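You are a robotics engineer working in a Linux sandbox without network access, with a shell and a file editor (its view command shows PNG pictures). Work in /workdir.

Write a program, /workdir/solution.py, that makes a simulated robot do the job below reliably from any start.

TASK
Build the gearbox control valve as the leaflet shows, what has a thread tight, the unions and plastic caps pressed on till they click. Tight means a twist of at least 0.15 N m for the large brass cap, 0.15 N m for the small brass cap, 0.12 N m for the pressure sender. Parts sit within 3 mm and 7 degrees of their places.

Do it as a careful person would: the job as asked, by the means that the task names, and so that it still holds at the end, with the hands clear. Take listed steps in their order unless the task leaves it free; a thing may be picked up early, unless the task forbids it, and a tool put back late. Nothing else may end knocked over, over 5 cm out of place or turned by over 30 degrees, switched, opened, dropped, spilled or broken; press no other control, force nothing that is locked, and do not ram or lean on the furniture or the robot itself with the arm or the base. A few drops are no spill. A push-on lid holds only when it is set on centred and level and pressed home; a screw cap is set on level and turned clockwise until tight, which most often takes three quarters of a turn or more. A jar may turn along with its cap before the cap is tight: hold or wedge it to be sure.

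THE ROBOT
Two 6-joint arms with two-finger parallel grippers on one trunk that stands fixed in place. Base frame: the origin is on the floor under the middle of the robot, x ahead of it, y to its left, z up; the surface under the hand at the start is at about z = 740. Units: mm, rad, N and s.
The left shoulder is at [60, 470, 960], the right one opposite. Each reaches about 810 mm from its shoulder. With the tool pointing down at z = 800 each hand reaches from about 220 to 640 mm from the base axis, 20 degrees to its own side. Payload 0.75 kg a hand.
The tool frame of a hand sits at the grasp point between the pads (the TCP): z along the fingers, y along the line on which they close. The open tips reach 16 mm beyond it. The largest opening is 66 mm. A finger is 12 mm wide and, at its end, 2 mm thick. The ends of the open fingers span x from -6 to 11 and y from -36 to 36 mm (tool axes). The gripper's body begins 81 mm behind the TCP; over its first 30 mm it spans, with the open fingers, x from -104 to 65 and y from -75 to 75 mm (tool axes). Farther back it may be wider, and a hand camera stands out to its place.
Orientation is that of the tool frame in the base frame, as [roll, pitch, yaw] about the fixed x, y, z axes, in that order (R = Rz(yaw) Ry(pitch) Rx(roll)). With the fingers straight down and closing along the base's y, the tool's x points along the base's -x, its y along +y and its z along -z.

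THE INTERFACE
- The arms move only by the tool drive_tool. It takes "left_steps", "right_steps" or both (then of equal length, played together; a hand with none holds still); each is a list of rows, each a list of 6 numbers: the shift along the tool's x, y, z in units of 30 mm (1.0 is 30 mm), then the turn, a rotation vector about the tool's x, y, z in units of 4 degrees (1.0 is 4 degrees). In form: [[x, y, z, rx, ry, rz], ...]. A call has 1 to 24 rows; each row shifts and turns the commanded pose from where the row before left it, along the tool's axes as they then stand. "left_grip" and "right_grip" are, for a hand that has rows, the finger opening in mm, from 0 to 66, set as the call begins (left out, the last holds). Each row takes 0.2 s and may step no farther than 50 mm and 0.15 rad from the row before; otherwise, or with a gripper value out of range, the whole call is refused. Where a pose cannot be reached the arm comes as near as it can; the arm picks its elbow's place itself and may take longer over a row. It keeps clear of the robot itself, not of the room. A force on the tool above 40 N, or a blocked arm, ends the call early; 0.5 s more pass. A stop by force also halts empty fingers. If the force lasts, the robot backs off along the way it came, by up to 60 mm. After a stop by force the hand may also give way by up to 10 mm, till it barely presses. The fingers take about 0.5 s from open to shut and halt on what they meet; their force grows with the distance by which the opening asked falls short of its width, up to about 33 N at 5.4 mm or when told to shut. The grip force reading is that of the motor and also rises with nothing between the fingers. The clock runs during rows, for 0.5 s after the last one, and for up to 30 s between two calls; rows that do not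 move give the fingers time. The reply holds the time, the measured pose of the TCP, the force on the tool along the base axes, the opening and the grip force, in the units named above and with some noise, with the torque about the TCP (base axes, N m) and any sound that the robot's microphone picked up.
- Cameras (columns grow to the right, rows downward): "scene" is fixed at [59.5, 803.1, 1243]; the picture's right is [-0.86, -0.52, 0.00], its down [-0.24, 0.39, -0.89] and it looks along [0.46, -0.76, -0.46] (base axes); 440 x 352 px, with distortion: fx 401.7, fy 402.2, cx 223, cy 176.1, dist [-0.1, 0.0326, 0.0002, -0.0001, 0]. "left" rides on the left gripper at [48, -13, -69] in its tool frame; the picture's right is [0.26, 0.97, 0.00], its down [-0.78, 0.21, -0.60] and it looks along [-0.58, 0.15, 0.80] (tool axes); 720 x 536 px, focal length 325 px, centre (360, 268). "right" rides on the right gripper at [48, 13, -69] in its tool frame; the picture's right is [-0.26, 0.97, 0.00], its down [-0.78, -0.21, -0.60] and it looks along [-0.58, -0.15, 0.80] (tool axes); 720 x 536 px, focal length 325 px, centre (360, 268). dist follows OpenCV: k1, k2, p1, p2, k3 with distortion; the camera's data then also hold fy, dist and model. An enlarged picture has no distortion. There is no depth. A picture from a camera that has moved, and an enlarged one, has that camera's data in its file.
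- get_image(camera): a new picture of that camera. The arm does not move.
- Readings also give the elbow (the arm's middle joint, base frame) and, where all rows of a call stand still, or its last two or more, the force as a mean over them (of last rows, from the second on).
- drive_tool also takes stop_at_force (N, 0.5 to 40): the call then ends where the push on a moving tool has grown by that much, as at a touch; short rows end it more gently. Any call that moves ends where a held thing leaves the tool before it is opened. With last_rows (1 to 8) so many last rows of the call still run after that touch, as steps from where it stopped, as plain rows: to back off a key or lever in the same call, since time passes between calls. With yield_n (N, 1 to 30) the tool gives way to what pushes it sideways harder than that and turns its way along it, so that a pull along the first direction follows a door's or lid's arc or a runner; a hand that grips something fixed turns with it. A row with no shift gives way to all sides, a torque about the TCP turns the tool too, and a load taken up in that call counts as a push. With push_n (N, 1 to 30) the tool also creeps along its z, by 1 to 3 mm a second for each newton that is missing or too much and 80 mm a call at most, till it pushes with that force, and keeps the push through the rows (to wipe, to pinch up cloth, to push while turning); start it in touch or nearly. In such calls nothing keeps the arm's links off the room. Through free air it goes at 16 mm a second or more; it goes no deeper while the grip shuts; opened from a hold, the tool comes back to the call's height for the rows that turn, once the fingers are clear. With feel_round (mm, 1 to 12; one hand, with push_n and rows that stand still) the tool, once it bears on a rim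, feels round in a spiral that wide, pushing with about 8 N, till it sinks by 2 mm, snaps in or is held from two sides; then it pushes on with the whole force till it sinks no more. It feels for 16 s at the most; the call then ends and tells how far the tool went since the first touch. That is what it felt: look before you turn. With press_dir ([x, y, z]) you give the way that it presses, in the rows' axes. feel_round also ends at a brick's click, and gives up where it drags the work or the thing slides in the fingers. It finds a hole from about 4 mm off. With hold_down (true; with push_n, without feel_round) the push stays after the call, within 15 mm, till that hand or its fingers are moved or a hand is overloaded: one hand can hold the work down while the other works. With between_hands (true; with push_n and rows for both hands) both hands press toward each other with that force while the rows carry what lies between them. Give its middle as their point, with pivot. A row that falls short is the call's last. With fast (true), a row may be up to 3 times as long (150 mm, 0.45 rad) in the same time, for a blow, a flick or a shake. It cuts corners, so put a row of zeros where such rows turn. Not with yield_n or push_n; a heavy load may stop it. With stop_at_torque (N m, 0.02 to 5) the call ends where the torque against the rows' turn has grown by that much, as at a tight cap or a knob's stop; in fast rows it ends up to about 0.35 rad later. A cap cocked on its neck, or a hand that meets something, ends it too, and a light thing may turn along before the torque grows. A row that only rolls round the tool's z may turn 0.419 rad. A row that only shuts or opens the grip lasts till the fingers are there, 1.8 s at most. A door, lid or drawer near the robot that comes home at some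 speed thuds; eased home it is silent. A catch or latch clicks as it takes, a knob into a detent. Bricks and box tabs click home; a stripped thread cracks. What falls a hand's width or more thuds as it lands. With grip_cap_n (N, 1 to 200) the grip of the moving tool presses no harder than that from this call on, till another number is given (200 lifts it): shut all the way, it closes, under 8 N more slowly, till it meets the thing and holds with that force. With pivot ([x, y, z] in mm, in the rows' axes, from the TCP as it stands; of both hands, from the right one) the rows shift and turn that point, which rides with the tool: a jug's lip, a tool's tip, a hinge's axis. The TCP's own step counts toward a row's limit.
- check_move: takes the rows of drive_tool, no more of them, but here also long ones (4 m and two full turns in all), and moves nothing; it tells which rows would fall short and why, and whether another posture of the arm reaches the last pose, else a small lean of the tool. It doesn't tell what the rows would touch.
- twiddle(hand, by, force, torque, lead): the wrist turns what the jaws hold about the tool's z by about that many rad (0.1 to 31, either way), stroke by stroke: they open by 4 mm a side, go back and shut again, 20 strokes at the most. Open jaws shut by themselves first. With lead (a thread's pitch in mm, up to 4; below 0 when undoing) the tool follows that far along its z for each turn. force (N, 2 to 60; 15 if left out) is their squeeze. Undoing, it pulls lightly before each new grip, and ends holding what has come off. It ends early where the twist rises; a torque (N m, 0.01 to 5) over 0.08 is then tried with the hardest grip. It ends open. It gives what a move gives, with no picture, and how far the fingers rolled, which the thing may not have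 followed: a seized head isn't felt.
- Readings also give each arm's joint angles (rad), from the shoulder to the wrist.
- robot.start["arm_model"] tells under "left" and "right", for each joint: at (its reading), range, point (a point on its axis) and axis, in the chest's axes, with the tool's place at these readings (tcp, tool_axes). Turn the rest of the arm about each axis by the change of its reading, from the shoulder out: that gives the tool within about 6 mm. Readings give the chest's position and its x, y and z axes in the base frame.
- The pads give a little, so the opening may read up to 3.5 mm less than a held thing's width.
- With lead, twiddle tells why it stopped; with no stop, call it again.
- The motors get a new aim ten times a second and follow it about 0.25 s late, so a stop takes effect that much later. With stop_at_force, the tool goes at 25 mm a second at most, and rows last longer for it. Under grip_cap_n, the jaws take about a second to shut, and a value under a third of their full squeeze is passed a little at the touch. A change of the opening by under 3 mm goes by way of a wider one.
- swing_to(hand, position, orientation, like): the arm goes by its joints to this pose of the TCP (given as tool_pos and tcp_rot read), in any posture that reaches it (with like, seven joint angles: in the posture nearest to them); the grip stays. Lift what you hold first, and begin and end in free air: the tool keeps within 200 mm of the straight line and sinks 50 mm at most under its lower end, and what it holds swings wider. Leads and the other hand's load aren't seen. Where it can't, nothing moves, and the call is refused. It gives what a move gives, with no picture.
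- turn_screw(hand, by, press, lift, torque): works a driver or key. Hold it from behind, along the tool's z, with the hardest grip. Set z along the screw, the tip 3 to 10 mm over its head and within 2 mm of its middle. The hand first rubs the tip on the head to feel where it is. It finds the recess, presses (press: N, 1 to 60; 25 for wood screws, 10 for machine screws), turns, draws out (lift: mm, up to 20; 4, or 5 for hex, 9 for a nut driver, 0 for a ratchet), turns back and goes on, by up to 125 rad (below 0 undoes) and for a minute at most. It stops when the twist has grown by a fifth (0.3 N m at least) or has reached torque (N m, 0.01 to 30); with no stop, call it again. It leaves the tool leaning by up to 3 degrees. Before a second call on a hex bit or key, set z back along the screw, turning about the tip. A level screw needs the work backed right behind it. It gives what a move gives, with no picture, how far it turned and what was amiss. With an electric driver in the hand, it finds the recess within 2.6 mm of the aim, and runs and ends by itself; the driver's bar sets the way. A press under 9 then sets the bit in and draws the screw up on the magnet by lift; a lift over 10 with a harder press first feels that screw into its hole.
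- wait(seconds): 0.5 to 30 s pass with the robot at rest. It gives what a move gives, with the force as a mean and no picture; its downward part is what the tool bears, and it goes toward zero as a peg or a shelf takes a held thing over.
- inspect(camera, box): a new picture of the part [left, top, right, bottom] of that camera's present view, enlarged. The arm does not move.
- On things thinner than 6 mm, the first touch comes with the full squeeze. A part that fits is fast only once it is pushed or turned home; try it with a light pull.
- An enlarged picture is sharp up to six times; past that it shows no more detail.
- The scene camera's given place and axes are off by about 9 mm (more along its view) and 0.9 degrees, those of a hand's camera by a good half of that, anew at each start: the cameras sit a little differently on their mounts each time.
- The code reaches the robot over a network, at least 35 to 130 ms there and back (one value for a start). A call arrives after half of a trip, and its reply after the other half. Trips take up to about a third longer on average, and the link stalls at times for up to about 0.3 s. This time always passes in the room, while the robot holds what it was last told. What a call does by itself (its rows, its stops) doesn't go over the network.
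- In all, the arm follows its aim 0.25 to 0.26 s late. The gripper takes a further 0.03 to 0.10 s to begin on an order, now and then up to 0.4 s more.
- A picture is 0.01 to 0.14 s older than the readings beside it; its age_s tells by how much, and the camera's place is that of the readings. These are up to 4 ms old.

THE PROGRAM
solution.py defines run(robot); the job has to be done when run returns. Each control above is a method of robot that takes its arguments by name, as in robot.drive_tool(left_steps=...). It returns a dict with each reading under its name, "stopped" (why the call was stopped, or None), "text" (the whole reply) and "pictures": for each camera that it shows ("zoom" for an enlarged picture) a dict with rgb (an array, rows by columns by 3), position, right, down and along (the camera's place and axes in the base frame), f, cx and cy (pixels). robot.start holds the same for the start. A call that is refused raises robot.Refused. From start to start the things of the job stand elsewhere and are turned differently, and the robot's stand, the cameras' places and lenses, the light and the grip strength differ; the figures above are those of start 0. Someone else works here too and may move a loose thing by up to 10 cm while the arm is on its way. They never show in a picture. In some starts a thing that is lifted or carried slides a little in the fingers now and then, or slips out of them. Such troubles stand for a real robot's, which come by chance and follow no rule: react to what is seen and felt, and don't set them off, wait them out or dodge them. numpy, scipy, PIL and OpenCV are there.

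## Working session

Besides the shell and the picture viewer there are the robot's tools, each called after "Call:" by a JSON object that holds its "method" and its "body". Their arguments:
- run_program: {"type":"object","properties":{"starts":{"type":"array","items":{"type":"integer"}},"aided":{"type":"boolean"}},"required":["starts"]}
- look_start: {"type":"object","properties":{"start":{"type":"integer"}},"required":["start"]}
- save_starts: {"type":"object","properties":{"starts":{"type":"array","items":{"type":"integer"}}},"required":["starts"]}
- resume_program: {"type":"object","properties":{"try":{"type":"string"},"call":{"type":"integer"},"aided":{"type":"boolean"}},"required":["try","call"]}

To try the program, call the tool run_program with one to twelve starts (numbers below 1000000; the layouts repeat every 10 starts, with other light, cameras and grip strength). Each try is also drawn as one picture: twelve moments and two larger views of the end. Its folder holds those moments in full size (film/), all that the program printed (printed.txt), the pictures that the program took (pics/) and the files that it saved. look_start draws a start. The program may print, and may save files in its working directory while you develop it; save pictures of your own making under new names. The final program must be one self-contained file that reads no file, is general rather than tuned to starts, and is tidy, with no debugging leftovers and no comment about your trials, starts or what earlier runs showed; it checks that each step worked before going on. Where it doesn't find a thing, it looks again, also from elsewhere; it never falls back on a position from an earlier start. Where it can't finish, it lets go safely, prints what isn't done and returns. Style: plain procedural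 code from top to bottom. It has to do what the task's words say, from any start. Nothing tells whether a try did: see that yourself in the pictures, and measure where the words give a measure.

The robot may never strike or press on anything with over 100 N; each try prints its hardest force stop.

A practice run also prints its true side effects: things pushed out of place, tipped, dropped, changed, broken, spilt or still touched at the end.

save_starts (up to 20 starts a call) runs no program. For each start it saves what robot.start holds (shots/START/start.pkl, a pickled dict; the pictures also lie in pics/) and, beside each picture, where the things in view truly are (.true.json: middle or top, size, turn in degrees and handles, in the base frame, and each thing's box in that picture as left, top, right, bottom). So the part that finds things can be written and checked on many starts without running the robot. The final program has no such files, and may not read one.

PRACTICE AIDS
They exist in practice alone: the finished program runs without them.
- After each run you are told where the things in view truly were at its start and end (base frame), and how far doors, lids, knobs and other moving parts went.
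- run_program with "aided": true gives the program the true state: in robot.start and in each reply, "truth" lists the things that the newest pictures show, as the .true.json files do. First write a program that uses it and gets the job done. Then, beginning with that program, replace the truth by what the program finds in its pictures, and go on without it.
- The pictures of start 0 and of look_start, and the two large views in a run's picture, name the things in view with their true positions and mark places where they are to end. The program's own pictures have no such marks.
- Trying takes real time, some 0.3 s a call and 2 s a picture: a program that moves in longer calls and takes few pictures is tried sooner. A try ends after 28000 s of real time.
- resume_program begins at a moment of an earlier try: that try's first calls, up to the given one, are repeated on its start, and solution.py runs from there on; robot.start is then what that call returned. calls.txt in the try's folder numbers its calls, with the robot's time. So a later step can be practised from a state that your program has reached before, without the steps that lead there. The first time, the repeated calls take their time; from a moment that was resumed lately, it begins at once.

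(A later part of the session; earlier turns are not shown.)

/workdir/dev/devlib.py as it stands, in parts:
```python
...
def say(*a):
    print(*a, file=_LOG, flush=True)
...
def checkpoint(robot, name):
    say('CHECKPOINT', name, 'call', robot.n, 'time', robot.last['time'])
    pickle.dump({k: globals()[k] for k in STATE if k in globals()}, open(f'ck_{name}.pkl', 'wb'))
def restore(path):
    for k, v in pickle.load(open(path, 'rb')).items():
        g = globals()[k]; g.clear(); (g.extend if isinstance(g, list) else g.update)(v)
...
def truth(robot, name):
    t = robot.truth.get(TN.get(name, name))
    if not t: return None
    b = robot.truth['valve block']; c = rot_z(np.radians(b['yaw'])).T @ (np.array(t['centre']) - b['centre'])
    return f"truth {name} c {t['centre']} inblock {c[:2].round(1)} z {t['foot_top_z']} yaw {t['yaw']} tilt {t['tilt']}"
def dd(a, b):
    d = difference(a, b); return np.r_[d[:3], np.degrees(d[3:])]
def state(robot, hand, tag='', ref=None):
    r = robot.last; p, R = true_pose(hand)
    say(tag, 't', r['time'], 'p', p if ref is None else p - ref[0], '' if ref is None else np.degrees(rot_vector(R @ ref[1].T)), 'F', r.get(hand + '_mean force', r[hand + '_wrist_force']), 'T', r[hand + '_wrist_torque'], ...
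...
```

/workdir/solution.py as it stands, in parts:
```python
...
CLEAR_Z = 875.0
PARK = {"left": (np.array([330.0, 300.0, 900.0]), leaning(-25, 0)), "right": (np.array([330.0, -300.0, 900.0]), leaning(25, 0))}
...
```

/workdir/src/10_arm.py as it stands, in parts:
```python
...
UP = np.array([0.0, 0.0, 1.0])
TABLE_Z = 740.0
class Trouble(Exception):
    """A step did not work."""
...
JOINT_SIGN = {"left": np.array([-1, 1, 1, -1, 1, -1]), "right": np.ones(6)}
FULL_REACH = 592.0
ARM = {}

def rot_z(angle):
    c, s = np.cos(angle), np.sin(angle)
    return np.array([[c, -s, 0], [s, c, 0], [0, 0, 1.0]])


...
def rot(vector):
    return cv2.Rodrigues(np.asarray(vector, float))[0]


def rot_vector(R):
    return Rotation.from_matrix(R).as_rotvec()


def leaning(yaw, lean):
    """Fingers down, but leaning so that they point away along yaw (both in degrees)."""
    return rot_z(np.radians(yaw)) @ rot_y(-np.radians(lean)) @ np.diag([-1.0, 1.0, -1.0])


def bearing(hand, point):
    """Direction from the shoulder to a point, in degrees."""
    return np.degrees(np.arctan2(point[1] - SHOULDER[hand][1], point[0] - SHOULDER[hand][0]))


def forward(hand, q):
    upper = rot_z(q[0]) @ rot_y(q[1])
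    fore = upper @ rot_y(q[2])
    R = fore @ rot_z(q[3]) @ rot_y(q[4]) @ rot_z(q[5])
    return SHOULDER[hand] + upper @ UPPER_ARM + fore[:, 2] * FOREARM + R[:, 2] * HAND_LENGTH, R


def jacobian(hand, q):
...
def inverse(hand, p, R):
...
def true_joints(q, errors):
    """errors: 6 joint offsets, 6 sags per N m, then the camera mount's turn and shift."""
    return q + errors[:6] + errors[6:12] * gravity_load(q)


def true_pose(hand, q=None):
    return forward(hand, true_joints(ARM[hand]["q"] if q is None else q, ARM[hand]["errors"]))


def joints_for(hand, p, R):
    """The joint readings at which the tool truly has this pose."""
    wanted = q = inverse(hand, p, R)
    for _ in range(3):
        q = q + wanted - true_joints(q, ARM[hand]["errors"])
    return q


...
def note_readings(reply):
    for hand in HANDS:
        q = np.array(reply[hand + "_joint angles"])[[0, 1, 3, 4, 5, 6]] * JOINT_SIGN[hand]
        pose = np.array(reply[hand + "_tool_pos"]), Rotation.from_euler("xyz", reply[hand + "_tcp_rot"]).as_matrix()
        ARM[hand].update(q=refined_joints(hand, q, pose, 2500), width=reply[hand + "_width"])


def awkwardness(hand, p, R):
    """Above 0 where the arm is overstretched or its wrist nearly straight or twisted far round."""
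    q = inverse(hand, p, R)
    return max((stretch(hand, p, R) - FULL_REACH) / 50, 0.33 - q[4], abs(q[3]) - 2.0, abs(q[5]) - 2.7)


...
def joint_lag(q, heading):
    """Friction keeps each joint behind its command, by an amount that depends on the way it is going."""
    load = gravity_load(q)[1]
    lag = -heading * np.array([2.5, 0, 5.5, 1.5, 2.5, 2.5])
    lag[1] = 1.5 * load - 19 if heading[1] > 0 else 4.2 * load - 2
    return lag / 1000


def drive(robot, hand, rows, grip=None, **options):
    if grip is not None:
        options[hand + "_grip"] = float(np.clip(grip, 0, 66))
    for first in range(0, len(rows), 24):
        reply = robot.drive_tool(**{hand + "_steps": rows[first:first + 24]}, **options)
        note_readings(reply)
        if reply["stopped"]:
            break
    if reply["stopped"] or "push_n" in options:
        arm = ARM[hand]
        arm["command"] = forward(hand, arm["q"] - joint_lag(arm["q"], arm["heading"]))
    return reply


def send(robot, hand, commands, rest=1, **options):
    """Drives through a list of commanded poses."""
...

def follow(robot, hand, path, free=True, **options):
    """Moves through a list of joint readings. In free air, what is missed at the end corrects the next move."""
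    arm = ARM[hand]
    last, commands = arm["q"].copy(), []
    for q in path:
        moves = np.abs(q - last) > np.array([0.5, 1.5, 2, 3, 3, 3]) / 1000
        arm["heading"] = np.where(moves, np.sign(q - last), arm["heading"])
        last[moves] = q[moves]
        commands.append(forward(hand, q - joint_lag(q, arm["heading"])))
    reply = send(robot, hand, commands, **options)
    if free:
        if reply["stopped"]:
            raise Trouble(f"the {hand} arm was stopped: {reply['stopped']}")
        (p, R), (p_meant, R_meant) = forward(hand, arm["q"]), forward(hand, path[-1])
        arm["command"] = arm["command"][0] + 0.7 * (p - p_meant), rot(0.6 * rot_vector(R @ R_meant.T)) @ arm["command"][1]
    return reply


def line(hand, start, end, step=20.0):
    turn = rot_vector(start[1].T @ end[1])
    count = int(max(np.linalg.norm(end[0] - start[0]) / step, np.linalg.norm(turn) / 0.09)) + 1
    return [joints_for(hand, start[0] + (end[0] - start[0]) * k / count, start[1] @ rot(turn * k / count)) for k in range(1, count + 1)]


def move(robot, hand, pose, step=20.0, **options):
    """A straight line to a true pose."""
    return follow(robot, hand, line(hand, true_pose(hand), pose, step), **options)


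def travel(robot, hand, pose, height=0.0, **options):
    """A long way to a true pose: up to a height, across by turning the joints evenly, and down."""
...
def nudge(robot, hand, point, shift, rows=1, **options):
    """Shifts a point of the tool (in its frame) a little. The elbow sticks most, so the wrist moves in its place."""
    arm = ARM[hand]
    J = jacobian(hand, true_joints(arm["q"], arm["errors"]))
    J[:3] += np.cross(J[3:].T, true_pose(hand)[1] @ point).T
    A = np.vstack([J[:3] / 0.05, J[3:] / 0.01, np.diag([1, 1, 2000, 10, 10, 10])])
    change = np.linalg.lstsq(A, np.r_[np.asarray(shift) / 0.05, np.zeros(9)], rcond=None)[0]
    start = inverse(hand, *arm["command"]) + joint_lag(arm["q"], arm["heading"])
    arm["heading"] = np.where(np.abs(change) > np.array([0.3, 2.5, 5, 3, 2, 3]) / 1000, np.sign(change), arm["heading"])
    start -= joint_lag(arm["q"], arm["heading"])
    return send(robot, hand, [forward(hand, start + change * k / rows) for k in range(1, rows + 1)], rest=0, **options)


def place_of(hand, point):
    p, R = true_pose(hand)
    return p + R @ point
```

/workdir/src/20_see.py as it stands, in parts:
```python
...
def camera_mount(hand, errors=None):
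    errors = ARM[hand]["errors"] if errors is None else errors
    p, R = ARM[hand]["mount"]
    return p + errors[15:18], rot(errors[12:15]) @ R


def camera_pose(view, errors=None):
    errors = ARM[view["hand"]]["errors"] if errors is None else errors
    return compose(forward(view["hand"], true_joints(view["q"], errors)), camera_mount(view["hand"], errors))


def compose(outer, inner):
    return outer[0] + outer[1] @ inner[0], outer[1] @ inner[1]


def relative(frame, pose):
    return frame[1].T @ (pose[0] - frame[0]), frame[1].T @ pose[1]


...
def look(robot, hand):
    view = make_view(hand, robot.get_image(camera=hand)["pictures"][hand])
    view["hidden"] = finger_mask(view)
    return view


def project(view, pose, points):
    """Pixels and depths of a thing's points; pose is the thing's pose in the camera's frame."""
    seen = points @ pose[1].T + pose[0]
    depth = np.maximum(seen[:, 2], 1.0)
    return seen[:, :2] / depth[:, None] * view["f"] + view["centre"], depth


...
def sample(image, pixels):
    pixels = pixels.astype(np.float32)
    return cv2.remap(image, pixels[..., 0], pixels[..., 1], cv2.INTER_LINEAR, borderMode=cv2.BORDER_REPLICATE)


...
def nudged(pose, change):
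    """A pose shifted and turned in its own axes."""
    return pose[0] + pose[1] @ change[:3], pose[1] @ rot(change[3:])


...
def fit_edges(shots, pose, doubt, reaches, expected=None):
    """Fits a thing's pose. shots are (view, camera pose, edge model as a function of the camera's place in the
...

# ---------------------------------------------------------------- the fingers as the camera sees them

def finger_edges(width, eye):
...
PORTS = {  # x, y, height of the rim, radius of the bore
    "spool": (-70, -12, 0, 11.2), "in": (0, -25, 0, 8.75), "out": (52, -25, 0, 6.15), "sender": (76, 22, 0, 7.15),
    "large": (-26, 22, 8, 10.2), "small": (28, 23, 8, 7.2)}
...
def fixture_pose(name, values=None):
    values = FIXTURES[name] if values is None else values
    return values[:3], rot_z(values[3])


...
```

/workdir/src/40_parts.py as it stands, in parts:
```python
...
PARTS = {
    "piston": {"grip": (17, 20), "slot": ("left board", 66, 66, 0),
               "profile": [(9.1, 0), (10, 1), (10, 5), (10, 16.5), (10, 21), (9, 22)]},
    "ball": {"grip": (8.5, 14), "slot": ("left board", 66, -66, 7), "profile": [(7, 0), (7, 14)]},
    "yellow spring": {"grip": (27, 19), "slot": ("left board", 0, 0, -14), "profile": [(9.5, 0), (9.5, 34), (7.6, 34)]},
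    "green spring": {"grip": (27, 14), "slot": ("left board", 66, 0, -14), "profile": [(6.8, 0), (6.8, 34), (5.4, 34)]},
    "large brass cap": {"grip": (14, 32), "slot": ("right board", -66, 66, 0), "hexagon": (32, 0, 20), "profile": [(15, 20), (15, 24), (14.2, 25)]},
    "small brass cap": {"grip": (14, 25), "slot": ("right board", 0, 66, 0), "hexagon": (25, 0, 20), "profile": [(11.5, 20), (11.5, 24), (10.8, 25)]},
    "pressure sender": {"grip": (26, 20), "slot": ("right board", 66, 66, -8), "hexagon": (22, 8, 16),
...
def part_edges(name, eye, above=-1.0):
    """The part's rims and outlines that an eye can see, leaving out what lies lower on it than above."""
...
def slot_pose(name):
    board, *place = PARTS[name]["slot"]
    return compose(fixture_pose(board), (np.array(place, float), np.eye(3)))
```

View /workdir/m.png

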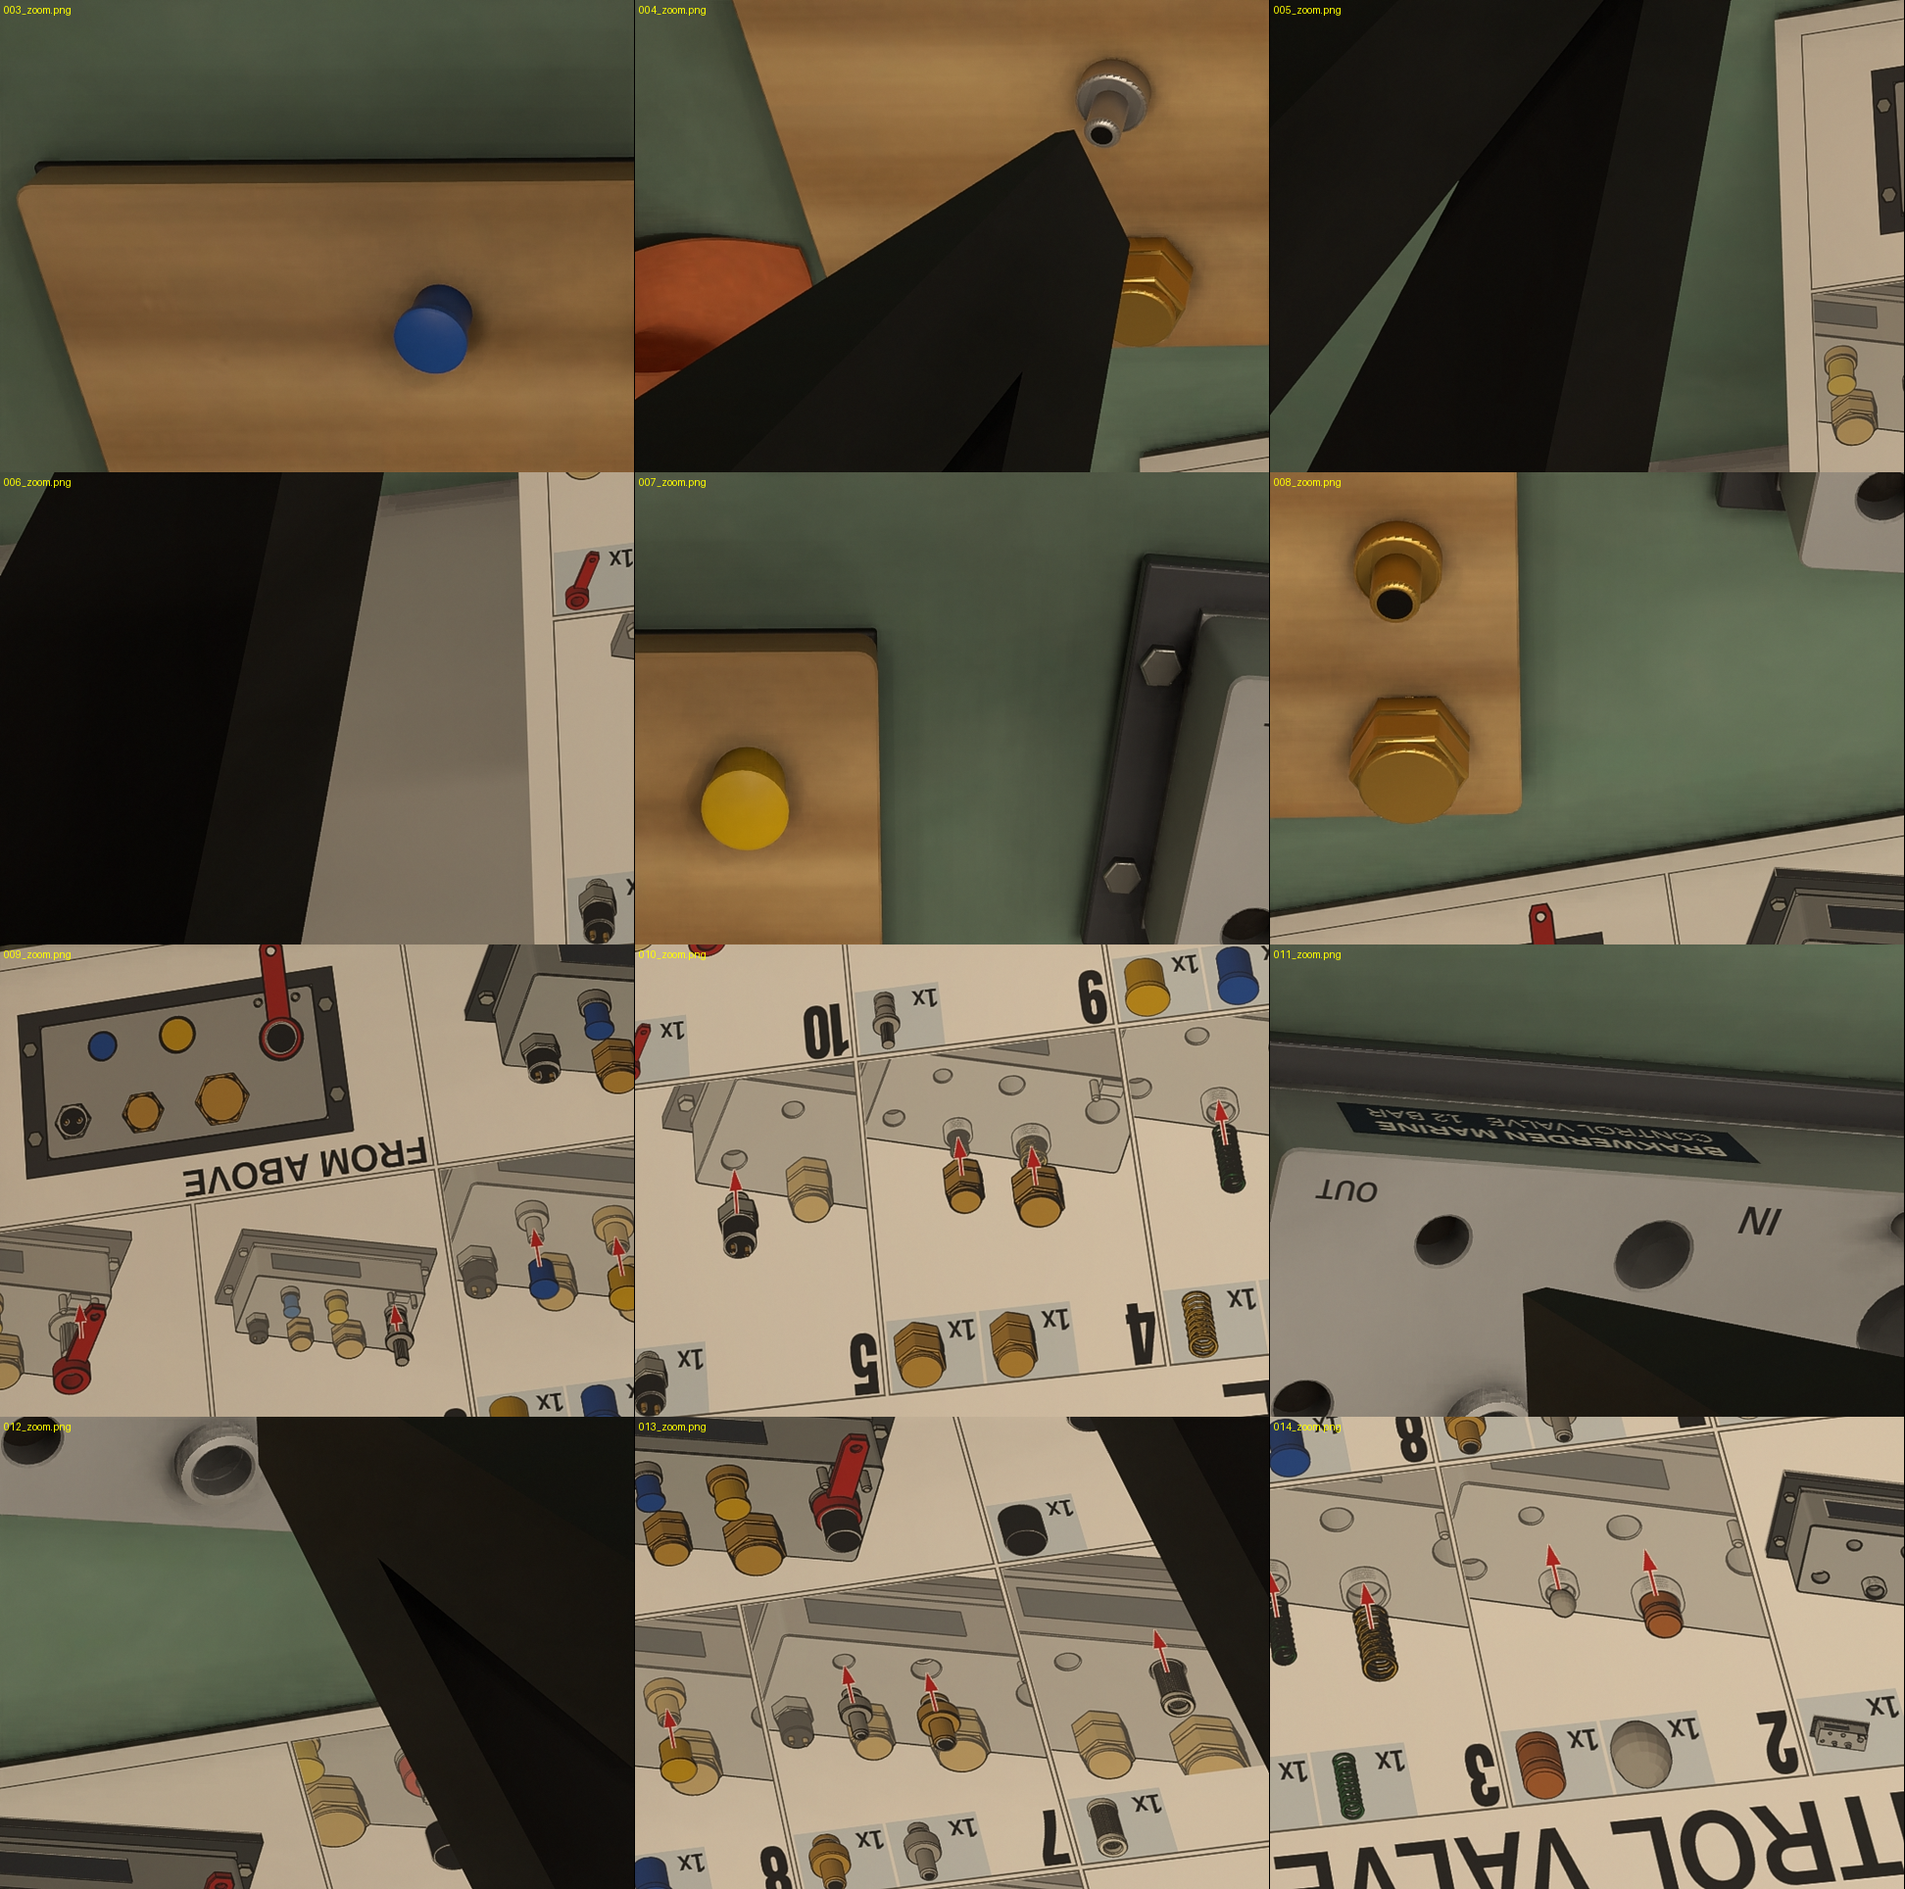

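```bash
cd /workdir && python3 - <<'EOF'
import re
s=open('src/10_arm.py').read()
s=s.replace('''    lag[1] = 1.5 * load - 19 if heading[1] > 0 else 4.2 * load - 2
''','''    lag[1] = np.interp(heading[1], [-1, 1], [4.2 * load - 2, 1.5 * load - 19])
''')
s=s.replace('''FULL_REACH = 592.0
''','''JOINT_STIFFNESS = np.array([43, 265, 227, 10.4, 37, 10.4])  # N m per rad
FULL_REACH = 592.0
''')
s=s.replace('''    if reply["stopped"] or "push_n" in options:
        arm = ARM[hand]
        arm["command"] = forward(hand, arm["q"] - joint_lag(arm["q"], arm["heading"]))
    return reply
''','''    if reply["stopped"]:
        ARM[hand]["command"] = forward(hand, ARM[hand]["q"])
    ARM[hand]["force"], ARM[hand]["torque"] = np.array(reply[hand + "_wrist_force"]), np.array(reply[hand + "_wrist_torque"])
    return reply
''')
a=s.index('def follow(');b=s.index('def line(')
s=s[:a]+'''def point_jacobian(hand, q, point):
    q = true_joints(q, ARM[hand]["errors"])
    J = jacobian(hand, q)
    J[:3] += np.cross(J[3:].T, forward(hand, q)[1] @ point).T
    return J


def follow(robot, hand, path, press=None, **options):
    """Moves through a list of joint readings. press is (point of the tool, downward force) for a move in contact.
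    In free air, what is missed at the end corrects the next move."""
    arm = ARM[hand]
    last, commands = arm["q"].copy(), []
    for q in path:
        moves = np.abs(q - last) > np.array([0.5, 1.5, 2, 3, 3, 3]) / 1000
        arm["heading"] = np.where(moves, np.sign(q - last), arm["heading"])
        last[moves] = q[moves]
        beyond = 0 if press is None else -press[1] * point_jacobian(hand, q, press[0])[2] / 1000 / JOINT_STIFFNESS
        commands.append(forward(hand, q - joint_lag(q, arm["heading"]) + beyond))
    reply = send(robot, hand, commands, **options)
    if press is None:
        if reply["stopped"]:
            raise Trouble(f"the {hand} arm was stopped: {reply['stopped']}")
        (p, R), (p_meant, R_meant) = forward(hand, arm["q"]), forward(hand, path[-1])
        arm["command"] = arm["command"][0] + 0.7 * (p - p_meant), rot(0.6 * rot_vector(R @ R_meant.T)) @ arm["command"][1]
    return reply


'''+s[b:]
s=s.replace('''    J = jacobian(hand, true_joints(arm["q"], arm["errors"]))
    J[:3] += np.cross(J[3:].T, true_pose(hand)[1] @ point).T
    A =''','''    J = point_jacobian(hand, arm["q"], point)
    A =''')
s+='''

def steer(robot, hand, point, goal, step, gain=0.6):
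    """One step of a point of the tool toward a goal: at most step in height, and part of the way sideways."""
    miss = goal - place_of(hand, point)
    rise = np.clip(miss[2], -step, step)
    return nudge(robot, hand, point, np.r_[gain * miss[:2], rise], rows=1 + int(abs(rise) / 2.5))


def lower(robot, hand, point, goal, step=3.0, gain=0.6, limit=4.0):
    """Lets a point of the tool down to a goal in small steps. False if it comes to bear on something first."""
    for _ in range(int((place_of(hand, point)[2] - goal[2]) / step) + 8):
        if place_of(hand, point)[2] < goal[2] + 0.6:
            return True
        steer(robot, hand, point, goal, step, gain)
        if ARM[hand]["force"][2] > limit:
            break
    return False


def lift(robot, hand, point, height, step=4.0):
    """Draws a point of the tool straight up in small steps."""
    goal = place_of(hand, point) + height * UP
    for _ in range(int(height / step) + 6):
        if place_of(hand, point)[2] > goal[2] - 1:
            return True
        steer(robot, hand, point, goal + UP, step, 0.5)
        if ARM[hand]["force"][2] < -12:
            break
    return False


def bear(robot, hand, point, force, **options):
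    """Stays where it is and presses down with a point of the tool."""
    ARM[hand]["heading"] = np.array([0, 1.0 if force > 0 else 0, 0, 0, 0, 0])
    return follow(robot, hand, [ARM[hand]["q"]], press=(point, force), **options)
'''
open('src/10_arm.py','w').write(s)

s=open('src/20_see.py').read()
s=s.replace('''# ---------------------------------------------------------------- the fingers as the camera sees them
''','''def edge_scores(view, pose, edges, shifts):
    """How well the edges match the picture for each shift of the thing (in its own axes), from 0 to 1."""
    if "slopes" not in view:
        light = cv2.GaussianBlur(np.sqrt(view["rgb"] + 4), (0, 0), 1.3)
        across, down = cv2.Sobel(light, -1, 1, 0), cv2.Sobel(light, -1, 0, 1)
        view["slopes"] = np.dstack([(across**2).sum(2), (down**2).sum(2), (across * down).sum(2), 1 - view["hidden"]]).astype(np.float32)
    pixels = project(view, pose, edges[0])[0]
    tangent = project(view, pose, edges[0] + 0.1 * edges[1])[0] - pixels
    u, v = (tangent / (np.linalg.norm(tangent, axis=1)[:, None] + 1e-12)).T
    pixels = project(view, pose, (edges[0] + shifts[:, None]).reshape(-1, 3))[0].reshape(len(shifts), -1, 2)
    xx, yy, xy, free = sample(view["slopes"], np.clip(pixels, -9, 9999)).transpose(2, 0, 1)
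    free = free * ((pixels > 2) & (pixels < np.array(view["rgb"].shape[1::-1]) - 3)).all(2)
    crosswise, lengthwise = xx * v**2 + yy * u**2 - 2 * xy * u * v, xx * u**2 + yy * v**2 + 2 * xy * u * v
    match = np.maximum(crosswise - 4 * lengthwise, 0) / (crosswise + lengthwise + 1.5)
    return (match * free).sum(1) / (free.sum(1) + 0.15 * len(u))


def best_shifts(scores, shifts, apart, count):
    chosen = []
    for _ in range(count):
        chosen.append(shifts[scores.argmax()])
        scores = np.where(np.linalg.norm(shifts - chosen[-1], axis=1) < apart, -1, scores)
    return chosen


# ---------------------------------------------------------------- the fingers as the camera sees them
''')
open('src/20_see.py','w').write(s)
EOF
cat > src/50_handle.py <<'EOF'


# ---------------------------------------------------------------- handling

PAD = np.array([2.5, 0.0, 11.0])
PLACES = {}  # poses of the parts that are no longer in their slots


def raised(pose, height):
    return pose[0] + height * UP, pose[1]


def yaw_of(R):
    return np.degrees(np.arctan2(R[1, 0], R[0, 0]))


def grip_pose(name, foot, yaw, lean):
    R = leaning(yaw, lean)
    return foot + PARTS[name]["grip"][0] * UP - R @ PAD, R


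def port_pose(port):
    return compose(fixture_pose("block"), (np.array(PORTS[port][:3], float), np.eye(3)))


def hold_still(robot, hand, rows, **options):
    return drive(robot, hand, [[0.0] * 6] * rows, **options)


def grip_strain(hand, name, foot, yaw, lean, sweep=0):
    """The awkwardness of holding a part at a place and above it, and of turning it either way by sweep."""
    return max(awkwardness(hand, *raised(grip_pose(name, foot, yaw + turn, lean), height))
               for turn, height in ((0, 35), (-sweep, 0), (0, 0), (sweep, 0)))


def grip_yaws(hand, name, pose):
    """The yaws in which the fingers can close on a part, the easiest first."""
    straight, period = bearing(hand, pose[0]), PARTS[name].get("period")
    if period is None:
        return straight + np.array([0, -10, 10, -20, 20, -30, 30, -45, 45, -60, 60])
    first = (yaw_of(pose[1]) - straight + period / 2) % period - period / 2
    return straight + np.array(sorted(first + period * np.arange(-1, 2), key=abs))


def plan_grip(hand, name, source, foot, sweep=0):
    """The least lean at which a hand can take a part and bring its foot to a place, with the yaws at both ends."""
    plans = []
    for lean in range(8, 48, 2):
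        taking = min((max(grip_strain(hand, name, source[0], yaw, lean), 0), k, yaw) for k, yaw in enumerate(grip_yaws(hand, name, source)))
        setting = min((max(grip_strain(hand, name, foot, bearing(hand, foot) + turn, lean, sweep), 0), abs(turn), bearing(hand, foot) + turn)
                      for turn in range(-40, 41, 10))
        plans.append((taking[0] + setting[0], lean, taking[2], setting[2]))
    return min(plans)


def locate(view, name, pose, floor):
    """Finds an upright part within a few millimetres of a pose. Returns its pose and how well it matches."""
    camera, above = camera_pose(view), floor - pose[0][2] - 0.5
    shifts = np.mgrid[-8:8.1:0.5, -8:8.1:0.5, 0:1].reshape(3, -1).T
    scores = edge_scores(view, relative(camera, pose), part_edges(name, relative(pose, camera)[0], above), shifts)
    shots = [(view, camera, lambda eye: part_edges(name, eye, above))]
    fits = [fit_edges(shots, nudged(pose, np.r_[shift, 0, 0, 0]), [2, 2, 0.4, 0.005, 0.005, 0.1], (3, 2, 2))
            for shift in best_shifts(scores, shifts, 1.5, 3)]
    return max(fits, key=lambda fit: fit[2])[:2]


def find_in_hand(view, name, held):
    camera = camera_mount(view["hand"])
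    return fit_edges([(view, camera, lambda eye: part_edges(name, eye))], held, [1, 1, 1, 0.01, 0.01, 0.05], (5, 3, 2))[:2]


def take(robot, hand, name, pose, floor, yaw, lean):
    """Picks up an upright part. Returns its pose in the tool's frame."""
    height, width = PARTS[name]["grip"]
    travel(robot, hand, raised(grip_pose(name, pose[0], yaw, lean), 30), CLEAR_Z, grip=width + 18, rest=2)
    seen, share = locate(look(robot, hand), name, pose, floor)
    say(name, 'seen', dd(pose, seen), share) #DEV
    grip = grip_pose(name, seen[0], yaw, lean)
    move(robot, hand, raised(grip, 9), step=7)
    lower(robot, hand, PAD, seen[0] + height * UP)
    state(robot, hand, 'down', grip) #DEV
    hold_still(robot, hand, 4, grip=0)
    state(robot, hand, 'shut', grip) #DEV
    held = relative(true_pose(hand), seen)
    held[0][1] -= (held[0] + height * held[1][:, 2])[1]
    lift(robot, hand, held[0], floor - seen[0][2] + 4)
    state(robot, hand, 'lifted', grip) #DEV
    return held


def holding_pose(held, foot, yaw):
    """The tool's pose that brings the held part upright with its foot at a place."""
    axis = held[1][:, 2]
    R = leaning(yaw, np.degrees(np.arctan2(-axis[0], -axis[2])))
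    R = rot(np.cross(R @ axis, UP)) @ R
    return foot - R @ held[0], R


def let_go(robot, hand, name, held):
    bear(robot, hand, held[0], 0)
    state(robot, hand, 'relaxed') #DEV
    hold_still(robot, hand, 3, grip=PARTS[name]["grip"][1] + 12)
    state(robot, hand, 'open') #DEV


def stand_on_table(robot, hand, name, held, foot, yaw):
    travel(robot, hand, holding_pose(held, foot + 20 * UP, yaw), CLEAR_Z, rest=2)
    move(robot, hand, holding_pose(held, foot + 7 * UP, yaw), step=7)
    lower(robot, hand, held[0], foot - 3 * UP, step=2.0, limit=3.5)
    pose = compose(true_pose(hand), held)
    say('stood', pose[0] - foot, ARM[hand]['force']) #DEV
    let_go(robot, hand, name, held)
    lift(robot, hand, PAD, 12, step=6)
    return np.r_[pose[0][:2], TABLE_Z], rot_z(np.radians(yaw_of(pose[1])))
EOF
sed -i 's/"hexagon": (32, 0, 20),/"period": 60, "hexagon": (32, 0, 20),/; s/"hexagon": (25, 0, 20),/"period": 60, "hexagon": (25, 0, 20),/' src/40_parts.py
cat > build.sh <<'EOF'
#!/bin/bash
# build.sh [experiment]   (lines ending in #DEV are dropped from the final program)
cd /workdir
if [ -z "$1" ]; then cat src/*.py | grep -v '#DEV$' > solution.py; else cat src/[1-8]*.py dev/devlib.py dev/$1.py > solution.py; fi
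python3 -m py_compile solution.py && wc -l solution.py
EOF
cat >> dev/devlib.py <<'EOF'
def zoom_at(robot, hand, point, size=170):
    """enlarged picture round a tool-frame point"""
    v = {'f': robot.start['pictures'][hand]['f'] if hand in robot.start['pictures'] else 325, 'centre': np.array([360, 268])}
    u = project(v, relative(camera_mount(hand), (np.zeros(3), np.eye(3))), point[None])[0][0]
    x, y = int(np.clip(u[0], size * .67, 720 - size * .67)), int(np.clip(u[1], size / 2, 536 - size / 2))
    return robot.inspect(camera=hand, box=[int(x - size * .67), int(y - size / 2), int(x + size * .67), int(y + size / 2)])
def lags(hand):
    return ((ARM[hand]['q'] - inverse(hand, *ARM[hand]['command'])) * 1000).round(0)
EOF
cat > dev/e9.py <<'EOF'
def hand_over(robot, name, mouth, sweep):
    src = slot_pose(name); best = []
    for y in range(-40, -221, -30):
        spot = np.array([330., y, TABLE_Z])
        a = plan_grip('right', name, src, spot); 
        b = plan_grip('left', name, (spot, rot_z(np.radians(bearing('left', spot)))), mouth, sweep)
        best.append((a[0] + b[0], b[1] + a[1] / 10, y, a, b))
    _, _, y, a, b = min(best); spot = np.array([330., y, TABLE_Z]); say('plan', name, y, np.array(a), np.array(b))
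    held = take(robot, 'right', name, src, 758, a[2], a[1]); say('held', held[0])
    move(robot, 'right', raised(true_pose('right'), 40))
    f = find_in_hand(look(robot, 'right'), name, held); say('in hand', dd(held, f[0]), f[1], truth(robot, name)); zoom_at(robot, 'right', held[0] + held[1][:, 2] * 14)
    pose = stand_on_table(robot, 'right', name, held, spot, a[3])
    travel(robot, 'right', PARK['right'], CLEAR_Z)
    b = plan_grip('left', name, pose, mouth, sweep); say('left plan', np.array(b))
    held = take(robot, 'left', name, pose, TABLE_Z, b[2], b[1]); say('held', held[0], truth(robot, name))
    return held, b[3]
def main(robot):
    restore('/workdir/runs/011_start8/ck_springs.pkl'); note_readings(robot.start)
    name = 'large brass cap'; h = 'left'; mouth = port_pose('large')[0]
    held, yaw = hand_over(robot, name, mouth, 30)
    travel(robot, h, holding_pose(held, mouth + 28 * UP, yaw + 30), CLEAR_Z + 10, rest=2)
    f = find_in_hand(look(robot, h), name, held); say('in hand', dd(held, f[0]), f[1], truth(robot, name)); zoom_at(robot, h, held[0] + held[1][:, 2] * 5)
    move(robot, h, holding_pose(held, mouth + 17 * UP, yaw + 30), step=6)
    def st(tag):
        r = robot.last; P = compose(true_pose(h), held)
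        say(tag, P[0] - mouth, 'tilt', np.degrees(P[1][:2, 2]), 'yaw %.1f' % yaw_of(P[1]), 'lag', lags(h), 'F', r[h + '_wrist_force'], 'T', r[h + '_wrist_torque'], r[h + '_width'])
    for k in range(20):
        steer(robot, h, held[0], mouth - 12 * UP, 2.0); st('down')
        if ARM[h]['force'][2] > 4.5: break
    look(robot, h); say(truth(robot, name))
    PLACES['held'] = held; checkpoint(robot, 'cap')
    for k in range(12):
        p, R = true_pose(h); c = place_of(h, held[0]); Z = rot_z(np.radians(-5))
        follow(robot, h, [joints_for(h, c + Z @ (p - c), Z @ R)], press=(held[0], 4), rest=0); st('turn')
    look(robot, h); say(truth(robot, name))
    let_go(robot, h, name, held); look(robot, h); say(truth(robot, name))
EOF
./build.sh e9; tail -3 runs/011_start8/calls.txt
```

```text
1025 solution.py
140 297.8 s drive_tool
141 297.9 s get_image
142 301.7 s drive_tool
```

Call:
{"method": "resume_program", "body": {"try": "011_start8", "call": 142, "aided": true}}

```text
start 8: the program ran to its end; ended at 396 s after 61 calls; force stops 1, the hardest at 40 N; side effects: none; picture: runs/013_start8/film.png
truly, at the start (base frame, mm): valve block middle [582.0, 89.0, 774.0], turned -101.0 degrees; selector spool middle [576.0, 439.0, 774.0], turned -92.0 degrees; red selector lever middle [482.0, 442.0, 764.0], turned -92.0 degrees; bronze piston middle [571.0, 307.0, 769.0], turned -92.0 degrees; steel ball middle [440.0, 311.0, 772.0], turned -92.0 degrees; yellow spring middle [508.0, 375.0, 761.0], turned -92.0 degrees; green spring middle [505.0, 309.0, 761.0], turned -92.0 degrees; oil strainer middle [442.0, 377.0, 772.0], turned -92.0 degrees; large brass cap middle [591.0, -93.0, 770.0], turned -91.0 degrees; small brass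 cap middle [590.0, -159.0, 770.0], turned -91.0 degrees; pressure sender middle [590.0, -225.0, 768.0], turned -91.0 degrees; brass inlet union middle [525.0, -93.0, 765.0], turned -91.0 degrees; steel outlet union middle [524.0, -159.0, 765.0], turned -91.0 degrees; yellow dust cap middle [459.0, -92.0, 767.0], turned -91.0 degrees; blue dust cap middle [458.0, -158.0, 767.0], turned -91.0 degrees; black lever cap middle [574.0, 373.0, 766.0], turned -92.0 degrees
truly, at the end (base frame, mm): valve block middle [582.0, 89.0, 774.0], turned -100.0 degrees; selector spool middle [576.0, 438.0, 774.0], turned -92.0 degrees; red selector lever middle [482.0, 442.0, 764.0], turned -93.0 degrees; bronze piston middle [609.0, 111.0, 770.0], turned -104.0 degrees; yellow spring middle [650.0, -138.0, 750.0], turned 77.0 degrees; green spring middle [706.0, 57.0, 747.0], turned -178.0 degrees; oil strainer middle [441.0, 378.0, 772.0], turned -92.0 degrees; large brass cap middle [597.0, 119.0, 812.0], turned -67.0 degrees; small brass cap middle [590.0, -159.0, 770.0], turned -91.0 degrees; pressure sender middle [590.0, -225.0, 768.0], turned -91.0 degrees; brass inlet union middle [525.0, -93.0, 765.0], turned -91.0 degrees; steel outlet union middle [524.0, -159.0, 765.0], turned -91.0 degrees; blue dust cap middle [458.0, -158.0, 767.0], turned -91.0 degrees; black lever cap middle [573.0, 373.0, 766.0], turned -92.0 degrees; leaflet middle [812.0, 48.0, 873.0], turned -88.0 degrees; orange towel middle [530.0, -391.0, 761.0]
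```

```bash
cd /workdir && cat runs/013_start8/dev.txt | cut -c1-250; ls runs/013_start8/pics | grep png
```

```text
plan large brass cap -130 [ 0.   18.   29.43 41.55] [  0.    24.   -65.77 -33.53]
   call 1 drive_tool ['stops so far: 1, the hardest at 40 N']
large brass cap seen [-0.17  0.24  0.24  0.1   0.21  1.07] 0.7411003236245954
   call 3 drive_tool ['stops so far: 1, the hardest at 40 N']
   call 4 drive_tool ['stops so far: 1, the hardest at 40 N']
   call 5 drive_tool ['stops so far: 1, the hardest at 40 N']
down t 332.9 p [-1.26 -0.75 -1.42] [-0.4   0.48 -0.05] F [-9.4, -8.1, 0.6] T [-0.01, 0.04, 0.01] w 50.2 0.0 
   call 6 drive_tool ['stops so far: 1, the hardest at 40 N']
shut t 334.5 p [-1.06 -0.3  -1.9 ] [-0.5   0.45  0.02] F [-11.35, -7.71, 1.7] T [0.1, -0.11, 0.02] w 31.5 32.6 
   call 7 drive_tool ['stops so far: 1, the hardest at 40 N']
   call 8 drive_tool ['stops so far: 1, the hardest at 40 N']
lifted t 336.5 p [-1.32 -0.47  5.06] [-0.38  0.4  -0.02] F [-2.4, -2.1, -4.2] T [0.01, -0.18, 0.0] w 31.5 33.4 
held [ 4.97  0.09 22.9 ]
   call 9 drive_tool ['stops so far: 1, the hardest at 40 N']
in hand [-0.22  0.47  0.35  0.21 -0.17  1.34] 0.7127659574468085 truth large brass cap c [590.0, -94.0, 809.0] inblock [178.1  42.8] z [796.0, 822.0] yaw -91.0 tilt 1
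   call 12 drive_tool ['stops so far: 1, the hardest at 40 N']
   call 13 drive_tool ['stops so far: 1, the hardest at 40 N']
   call 14 drive_tool ['stops so far: 1, the hardest at 40 N']
   call 15 drive_tool ['stops so far: 1, the hardest at 40 N']
   call 16 drive_tool ['stops so far: 1, the hardest at 40 N']
   call 17 drive_tool ['stops so far: 1, the hardest at 40 N']
stood [1.11 2.04 0.9 ] [-1.1 -0.4  5.8]
   call 18 drive_tool ['stops so far: 1, the hardest at 40 N']
relaxed t 349.5 p [ 329.29 -129.49  764.29]  F [-0.1, -1.5, -0.3] T [-0.04, 0.05, 0.03] w 31.5 33.1 
   call 19 drive_tool ['stops so far: 1, the hardest at 40 N']
open t 350.9 p [ 329.38 -129.39  764.46]  F [-0.63, -0.84, -0.15] T [0.02, -0.03, 0.02] w 43.6 0.1 
   call 20 drive_tool ['stops so far: 1, the hardest at 40 N']
   call 21 drive_tool ['stops so far: 1, the hardest at 40 N']
   call 22 drive_tool ['stops so far: 1, the hardest at 40 N']
left plan [  0.    24.   -77.32 -33.53]
   call 23 drive_tool ['stops so far: 1, the hardest at 40 N']
large brass cap seen [ 4.44 -1.11  1.81 -0.21 -0.14  2.91] 0.5913621262458472
   call 25 drive_tool ['stops so far: 1, the hardest at 40 N']
   call 26 drive_tool ['stops so far: 1, the hardest at 40 N']
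   call 27 drive_tool ['stops so far: 1, the hardest at 40 N']
down t 364.9 p [-0.59 -0.43 -1.44] [ 0.42 -0.41  0.14] F [-4.0, 7.8, 1.6] T [-0.1, -0.04, 0.04] w 49.8 0.0 
   call 28 drive_tool ['stops so far: 1, the hardest at 40 N']
shut t 366.4 p [-0.65  0.17 -2.62] [ 0.66 -0.39  0.09] F [-1.05, 3.15, 1.79] T [0.13, 0.1, -0.04] w 31.6 33.8 
   call 29 drive_tool ['stops so far: 1, the hardest at 40 N']
   call 30 drive_tool ['stops so far: 1, the hardest at 40 N']
lifted t 368.5 p [-2.37  0.92 -0.63] [1.08 0.22 0.08] F [2.5, -7.8, -3.7] T [0.16, -0.02, -0.02] w 31.6 32.5 
held [ 6.64 -0.18 21.59] truth large brass cap c [329.0, -126.0, 755.0] inblock [ 259.3 -207.3] z [742.0, 767.0] yaw -78.0 tilt 1
   call 31 drive_tool ['stops so far: 1, the hardest at 40 N']
in hand [ 0.75  0.36  0.09  0.43 -0.6  -2.6 ] 0.6616915422885572 truth large brass cap c [608.0, 112.0, 841.0] inblock [-27.5  21.1] z [828.0, 853.0] yaw -4.0 tilt 0
   call 34 drive_tool ['stops so far: 1, the hardest at 40 N']
   call 35 drive_tool ['stops so far: 1, the hardest at 40 N']
down [-0.33 -0.7  12.57] tilt [0.27 0.24] yaw -0.7 lag [-2. -5. -2. -4. -3.  1.] F [3.9, -3.0, 0.7] T [0.1, 0.1, 0.03] 31.6
   call 36 drive_tool ['stops so far: 1, the hardest at 40 N']
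down [ 0.51 -0.26 11.77] tilt [0.19 0.29] yaw -0.7 lag [-2. -6. -2. -4. -4.  1.] F [-0.1, -0.2, 1.2] T [0.09, 0.1, 0.04] 31.6
   call 37 drive_tool ['stops so far: 1, the hardest at 40 N']
down [ 0.17 -0.03  9.45] tilt [0.23 0.32] yaw -0.6 lag [ -1. -10.   8.  -3. -12.  -1.] F [4.0, -4.1, 1.8] T [0.08, 0.12, 0.06] 31.6
   call 38 drive_tool ['stops so far: 1, the hardest at 40 N']
down [-0.47  0.57  6.18] tilt [0.4  0.27] yaw -0.7 lag [ -1. -13.  17.  -5. -17.  -0.] F [2.7, -2.2, 0.6] T [0.05, 0.14, 0.06] 31.6
   call 39 drive_tool ['stops so far: 1, the hardest at 40 N']
down [0.22 0.24 5.88] tilt [0.19 0.38] yaw -0.6 lag [ -1. -16.  19.  -3. -18.  -3.] F [3.1, -3.2, 1.9] T [0.07, 0.11, 0.03] 31.6
   call 40 drive_tool ['stops so far: 1, the hardest at 40 N']
down [-1.   -0.49  3.19] tilt [0.27 0.15] yaw -0.7 lag [  2. -16.  20.  -1. -17.  -3.] F [-3.6, 2.7, 1.8] T [-0.14, -0.09, 0.0] 31.6
   call 41 drive_tool ['stops so far: 1, the hardest at 40 N']
down [-0.    1.39  0.95] tilt [0.37 0.08] yaw -0.6 lag [ -1. -16.  21.  -1. -15.  -2.] F [-0.3, 0.3, 2.0] T [0.11, 0.07, 0.03] 31.6
   call 42 drive_tool ['stops so far: 1, the hardest at 40 N']
down [-0.28 -2.07  0.46] tilt [0.29 0.22] yaw -0.9 lag [  1. -10.   3.  -4.  -5.   3.] F [-10.3, 8.5, 1.5] T [-0.06, -0.1, 0.02] 32.1
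   call 43 drive_tool ['stops so far: 1, the hardest at 40 N']
down [-0.01 -1.94  0.41] tilt [0.31 0.14] yaw -0.9 lag [ -5. -10.  -3.  -3.  -2.   3.] F [-11.8, 7.9, 2.9] T [-0.05, -0.1, 0.0] 31.7
   call 44 drive_tool ['stops so far: 1, the hardest at 40 N']
down [ 0.01 -1.87  0.33] tilt [0.33 0.16] yaw -0.9 lag [ -7. -13.  -3.  -3.  -3.   2.] F [2.6, -3.4, 8.4] T [0.18, 0.23, 0.02] 31.7
truth large brass cap c [608.0, 109.0, 816.0] inblock [-24.2  22.1] z [803.0, 829.0] yaw -5.0 tilt 2
CHECKPOINT cap call 45 time 383.0
   call 46 drive_tool ['stops so far: 1, the hardest at 40 N']
turn [-0.69 -2.38  0.14] tilt [0.8  0.65] yaw -5.7 lag [  0.  29. -13.   4.  -3.   0.] F [13.3, -10.7, 1.9] T [0.09, 0.08, 0.03] 31.7
   call 47 drive_tool ['stops so far: 1, the hardest at 40 N']
turn [-1.75 -3.32  0.11] tilt [1.13 0.92] yaw -10.6 lag [ -2.  27. -10.   6.  -5.  -3.] F [11.7, -9.0, 2.6] T [0.17, 0.12, 0.08] 31.7
   call 48 drive_tool ['stops so far: 1, the hardest at 40 N']
turn [-3.01 -3.44  0.12] tilt [1.69 1.03] yaw -15.4 lag [ -2.  29. -14.   2.   1.  -4.] F [8.0, -6.5, 2.0] T [0.08, 0.02, 0.07] 31.7
   call 49 drive_tool ['stops so far: 1, the hardest at 40 N']
turn [-4.05 -3.25  0.34] tilt [2.07 1.01] yaw -20.3 lag [-2. 26. -9.  2. -3. -3.] F [10.8, -9.0, 2.4] T [0.18, 0.07, 0.07] 31.7
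   call 50 drive_tool ['stops so far: 1, the hardest at 40 N']
turn [-4.67 -2.99  0.32] tilt [2.37 0.66] yaw -25.1 lag [ -3.  30. -17.   5.   2.  -6.] F [10.7, -7.0, 1.7] T [0.15, 0.0, 0.03] 31.7
   call 51 drive_tool ['stops so far: 1, the hardest at 40 N']
turn [-4.99 -1.93  0.42] tilt [2.33 0.38] yaw -30.2 lag [ -2.  22.  -0.   2. -12.  -1.] F [12.3, -9.6, 0.8] T [0.1, 0.01, 0.0] 31.7
   call 52 drive_tool ['stops so far: 1, the hardest at 40 N']
turn [-5.4  -0.55  0.25] tilt [ 2.35 -0.11] yaw -35.0 lag [ -3. -18.   5.   4. -11.  -7.] F [-7.9, 5.0, 5.6] T [-0.05, -0.27, 0.07] 31.7
   call 53 drive_tool ['stops so far: 1, the hardest at 40 N']
turn [-5.72  0.71  0.24] tilt [ 2.18 -0.5 ] yaw -40.2 lag [ -2. -21.  11.  -2. -17.   2.] F [-7.5, 6.0, 4.9] T [-0.06, -0.27, 0.0] 31.7
   call 54 drive_tool ['stops so far: 1, the hardest at 40 N']
turn [-5.95  2.3   0.22] tilt [ 2.11 -1.03] yaw -45.2 lag [ -2. -17.   4.  -2.  -9.  -3.] F [-11.5, 7.9, 5.0] T [-0.06, -0.24, 0.01] 31.7
   call 55 drive_tool ['stops so far: 1, the hardest at 40 N']
turn [-6.05  3.86  0.19] tilt [ 1.96 -1.55] yaw -50.4 lag [ -2. -17.   3.  -5.  -8.   1.] F [-10.5, 7.9, 4.6] T [-0.05, -0.21, 0.07] 31.7
   call 56 drive_tool ['stops so far: 1, the hardest at 40 N']
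turn [-5.37  5.17  0.17] tilt [ 1.72 -1.95] yaw -55.7 lag [ -1. -13.  -4.  -8.  -6.   2.] F [-10.7, 6.1, 4.3] T [-0.13, -0.19, 0.02] 31.7
   call 57 drive_tool ['stops so far: 1, the hardest at 40 N']
turn [-5.31  6.94  0.39] tilt [ 1.21 -2.59] yaw -60.5 lag [ -4. -23.  14.  -2. -17.  -6.] F [-10.1, 6.3, 3.6] T [-0.17, -0.16, 0.07] 31.7
truth large brass cap c [603.0, 117.0, 816.0] inblock [-31.2  15.8] z [803.0, 829.0] yaw -65.0 tilt 1
   call 59 drive_tool ['stops so far: 1, the hardest at 40 N']
relaxed t 394.0 p [603.11 114.27 826.3 ]  F [10.8, -5.7, 4.0] T [0.08, 0.1, -0.01] w 31.7 33.0 
   call 60 drive_tool ['stops so far: 1, the hardest at 40 N']
open t 395.4 p [601.81 114.67 826.06]  F [0.7, -0.23, -0.24] T [0.07, 0.03, 0.0] w 43.6 0.0 
truth large brass cap c [597.0, 119.0, 812.0] inblock [-32.1   9.6] z [792.0, 832.0] yaw -67.0 tilt 20
174_right.png
183_right.png
184_zoom.png
198_left.png
207_left.png
208_zoom.png
220_left.png
234_left.png
237_left.png
```

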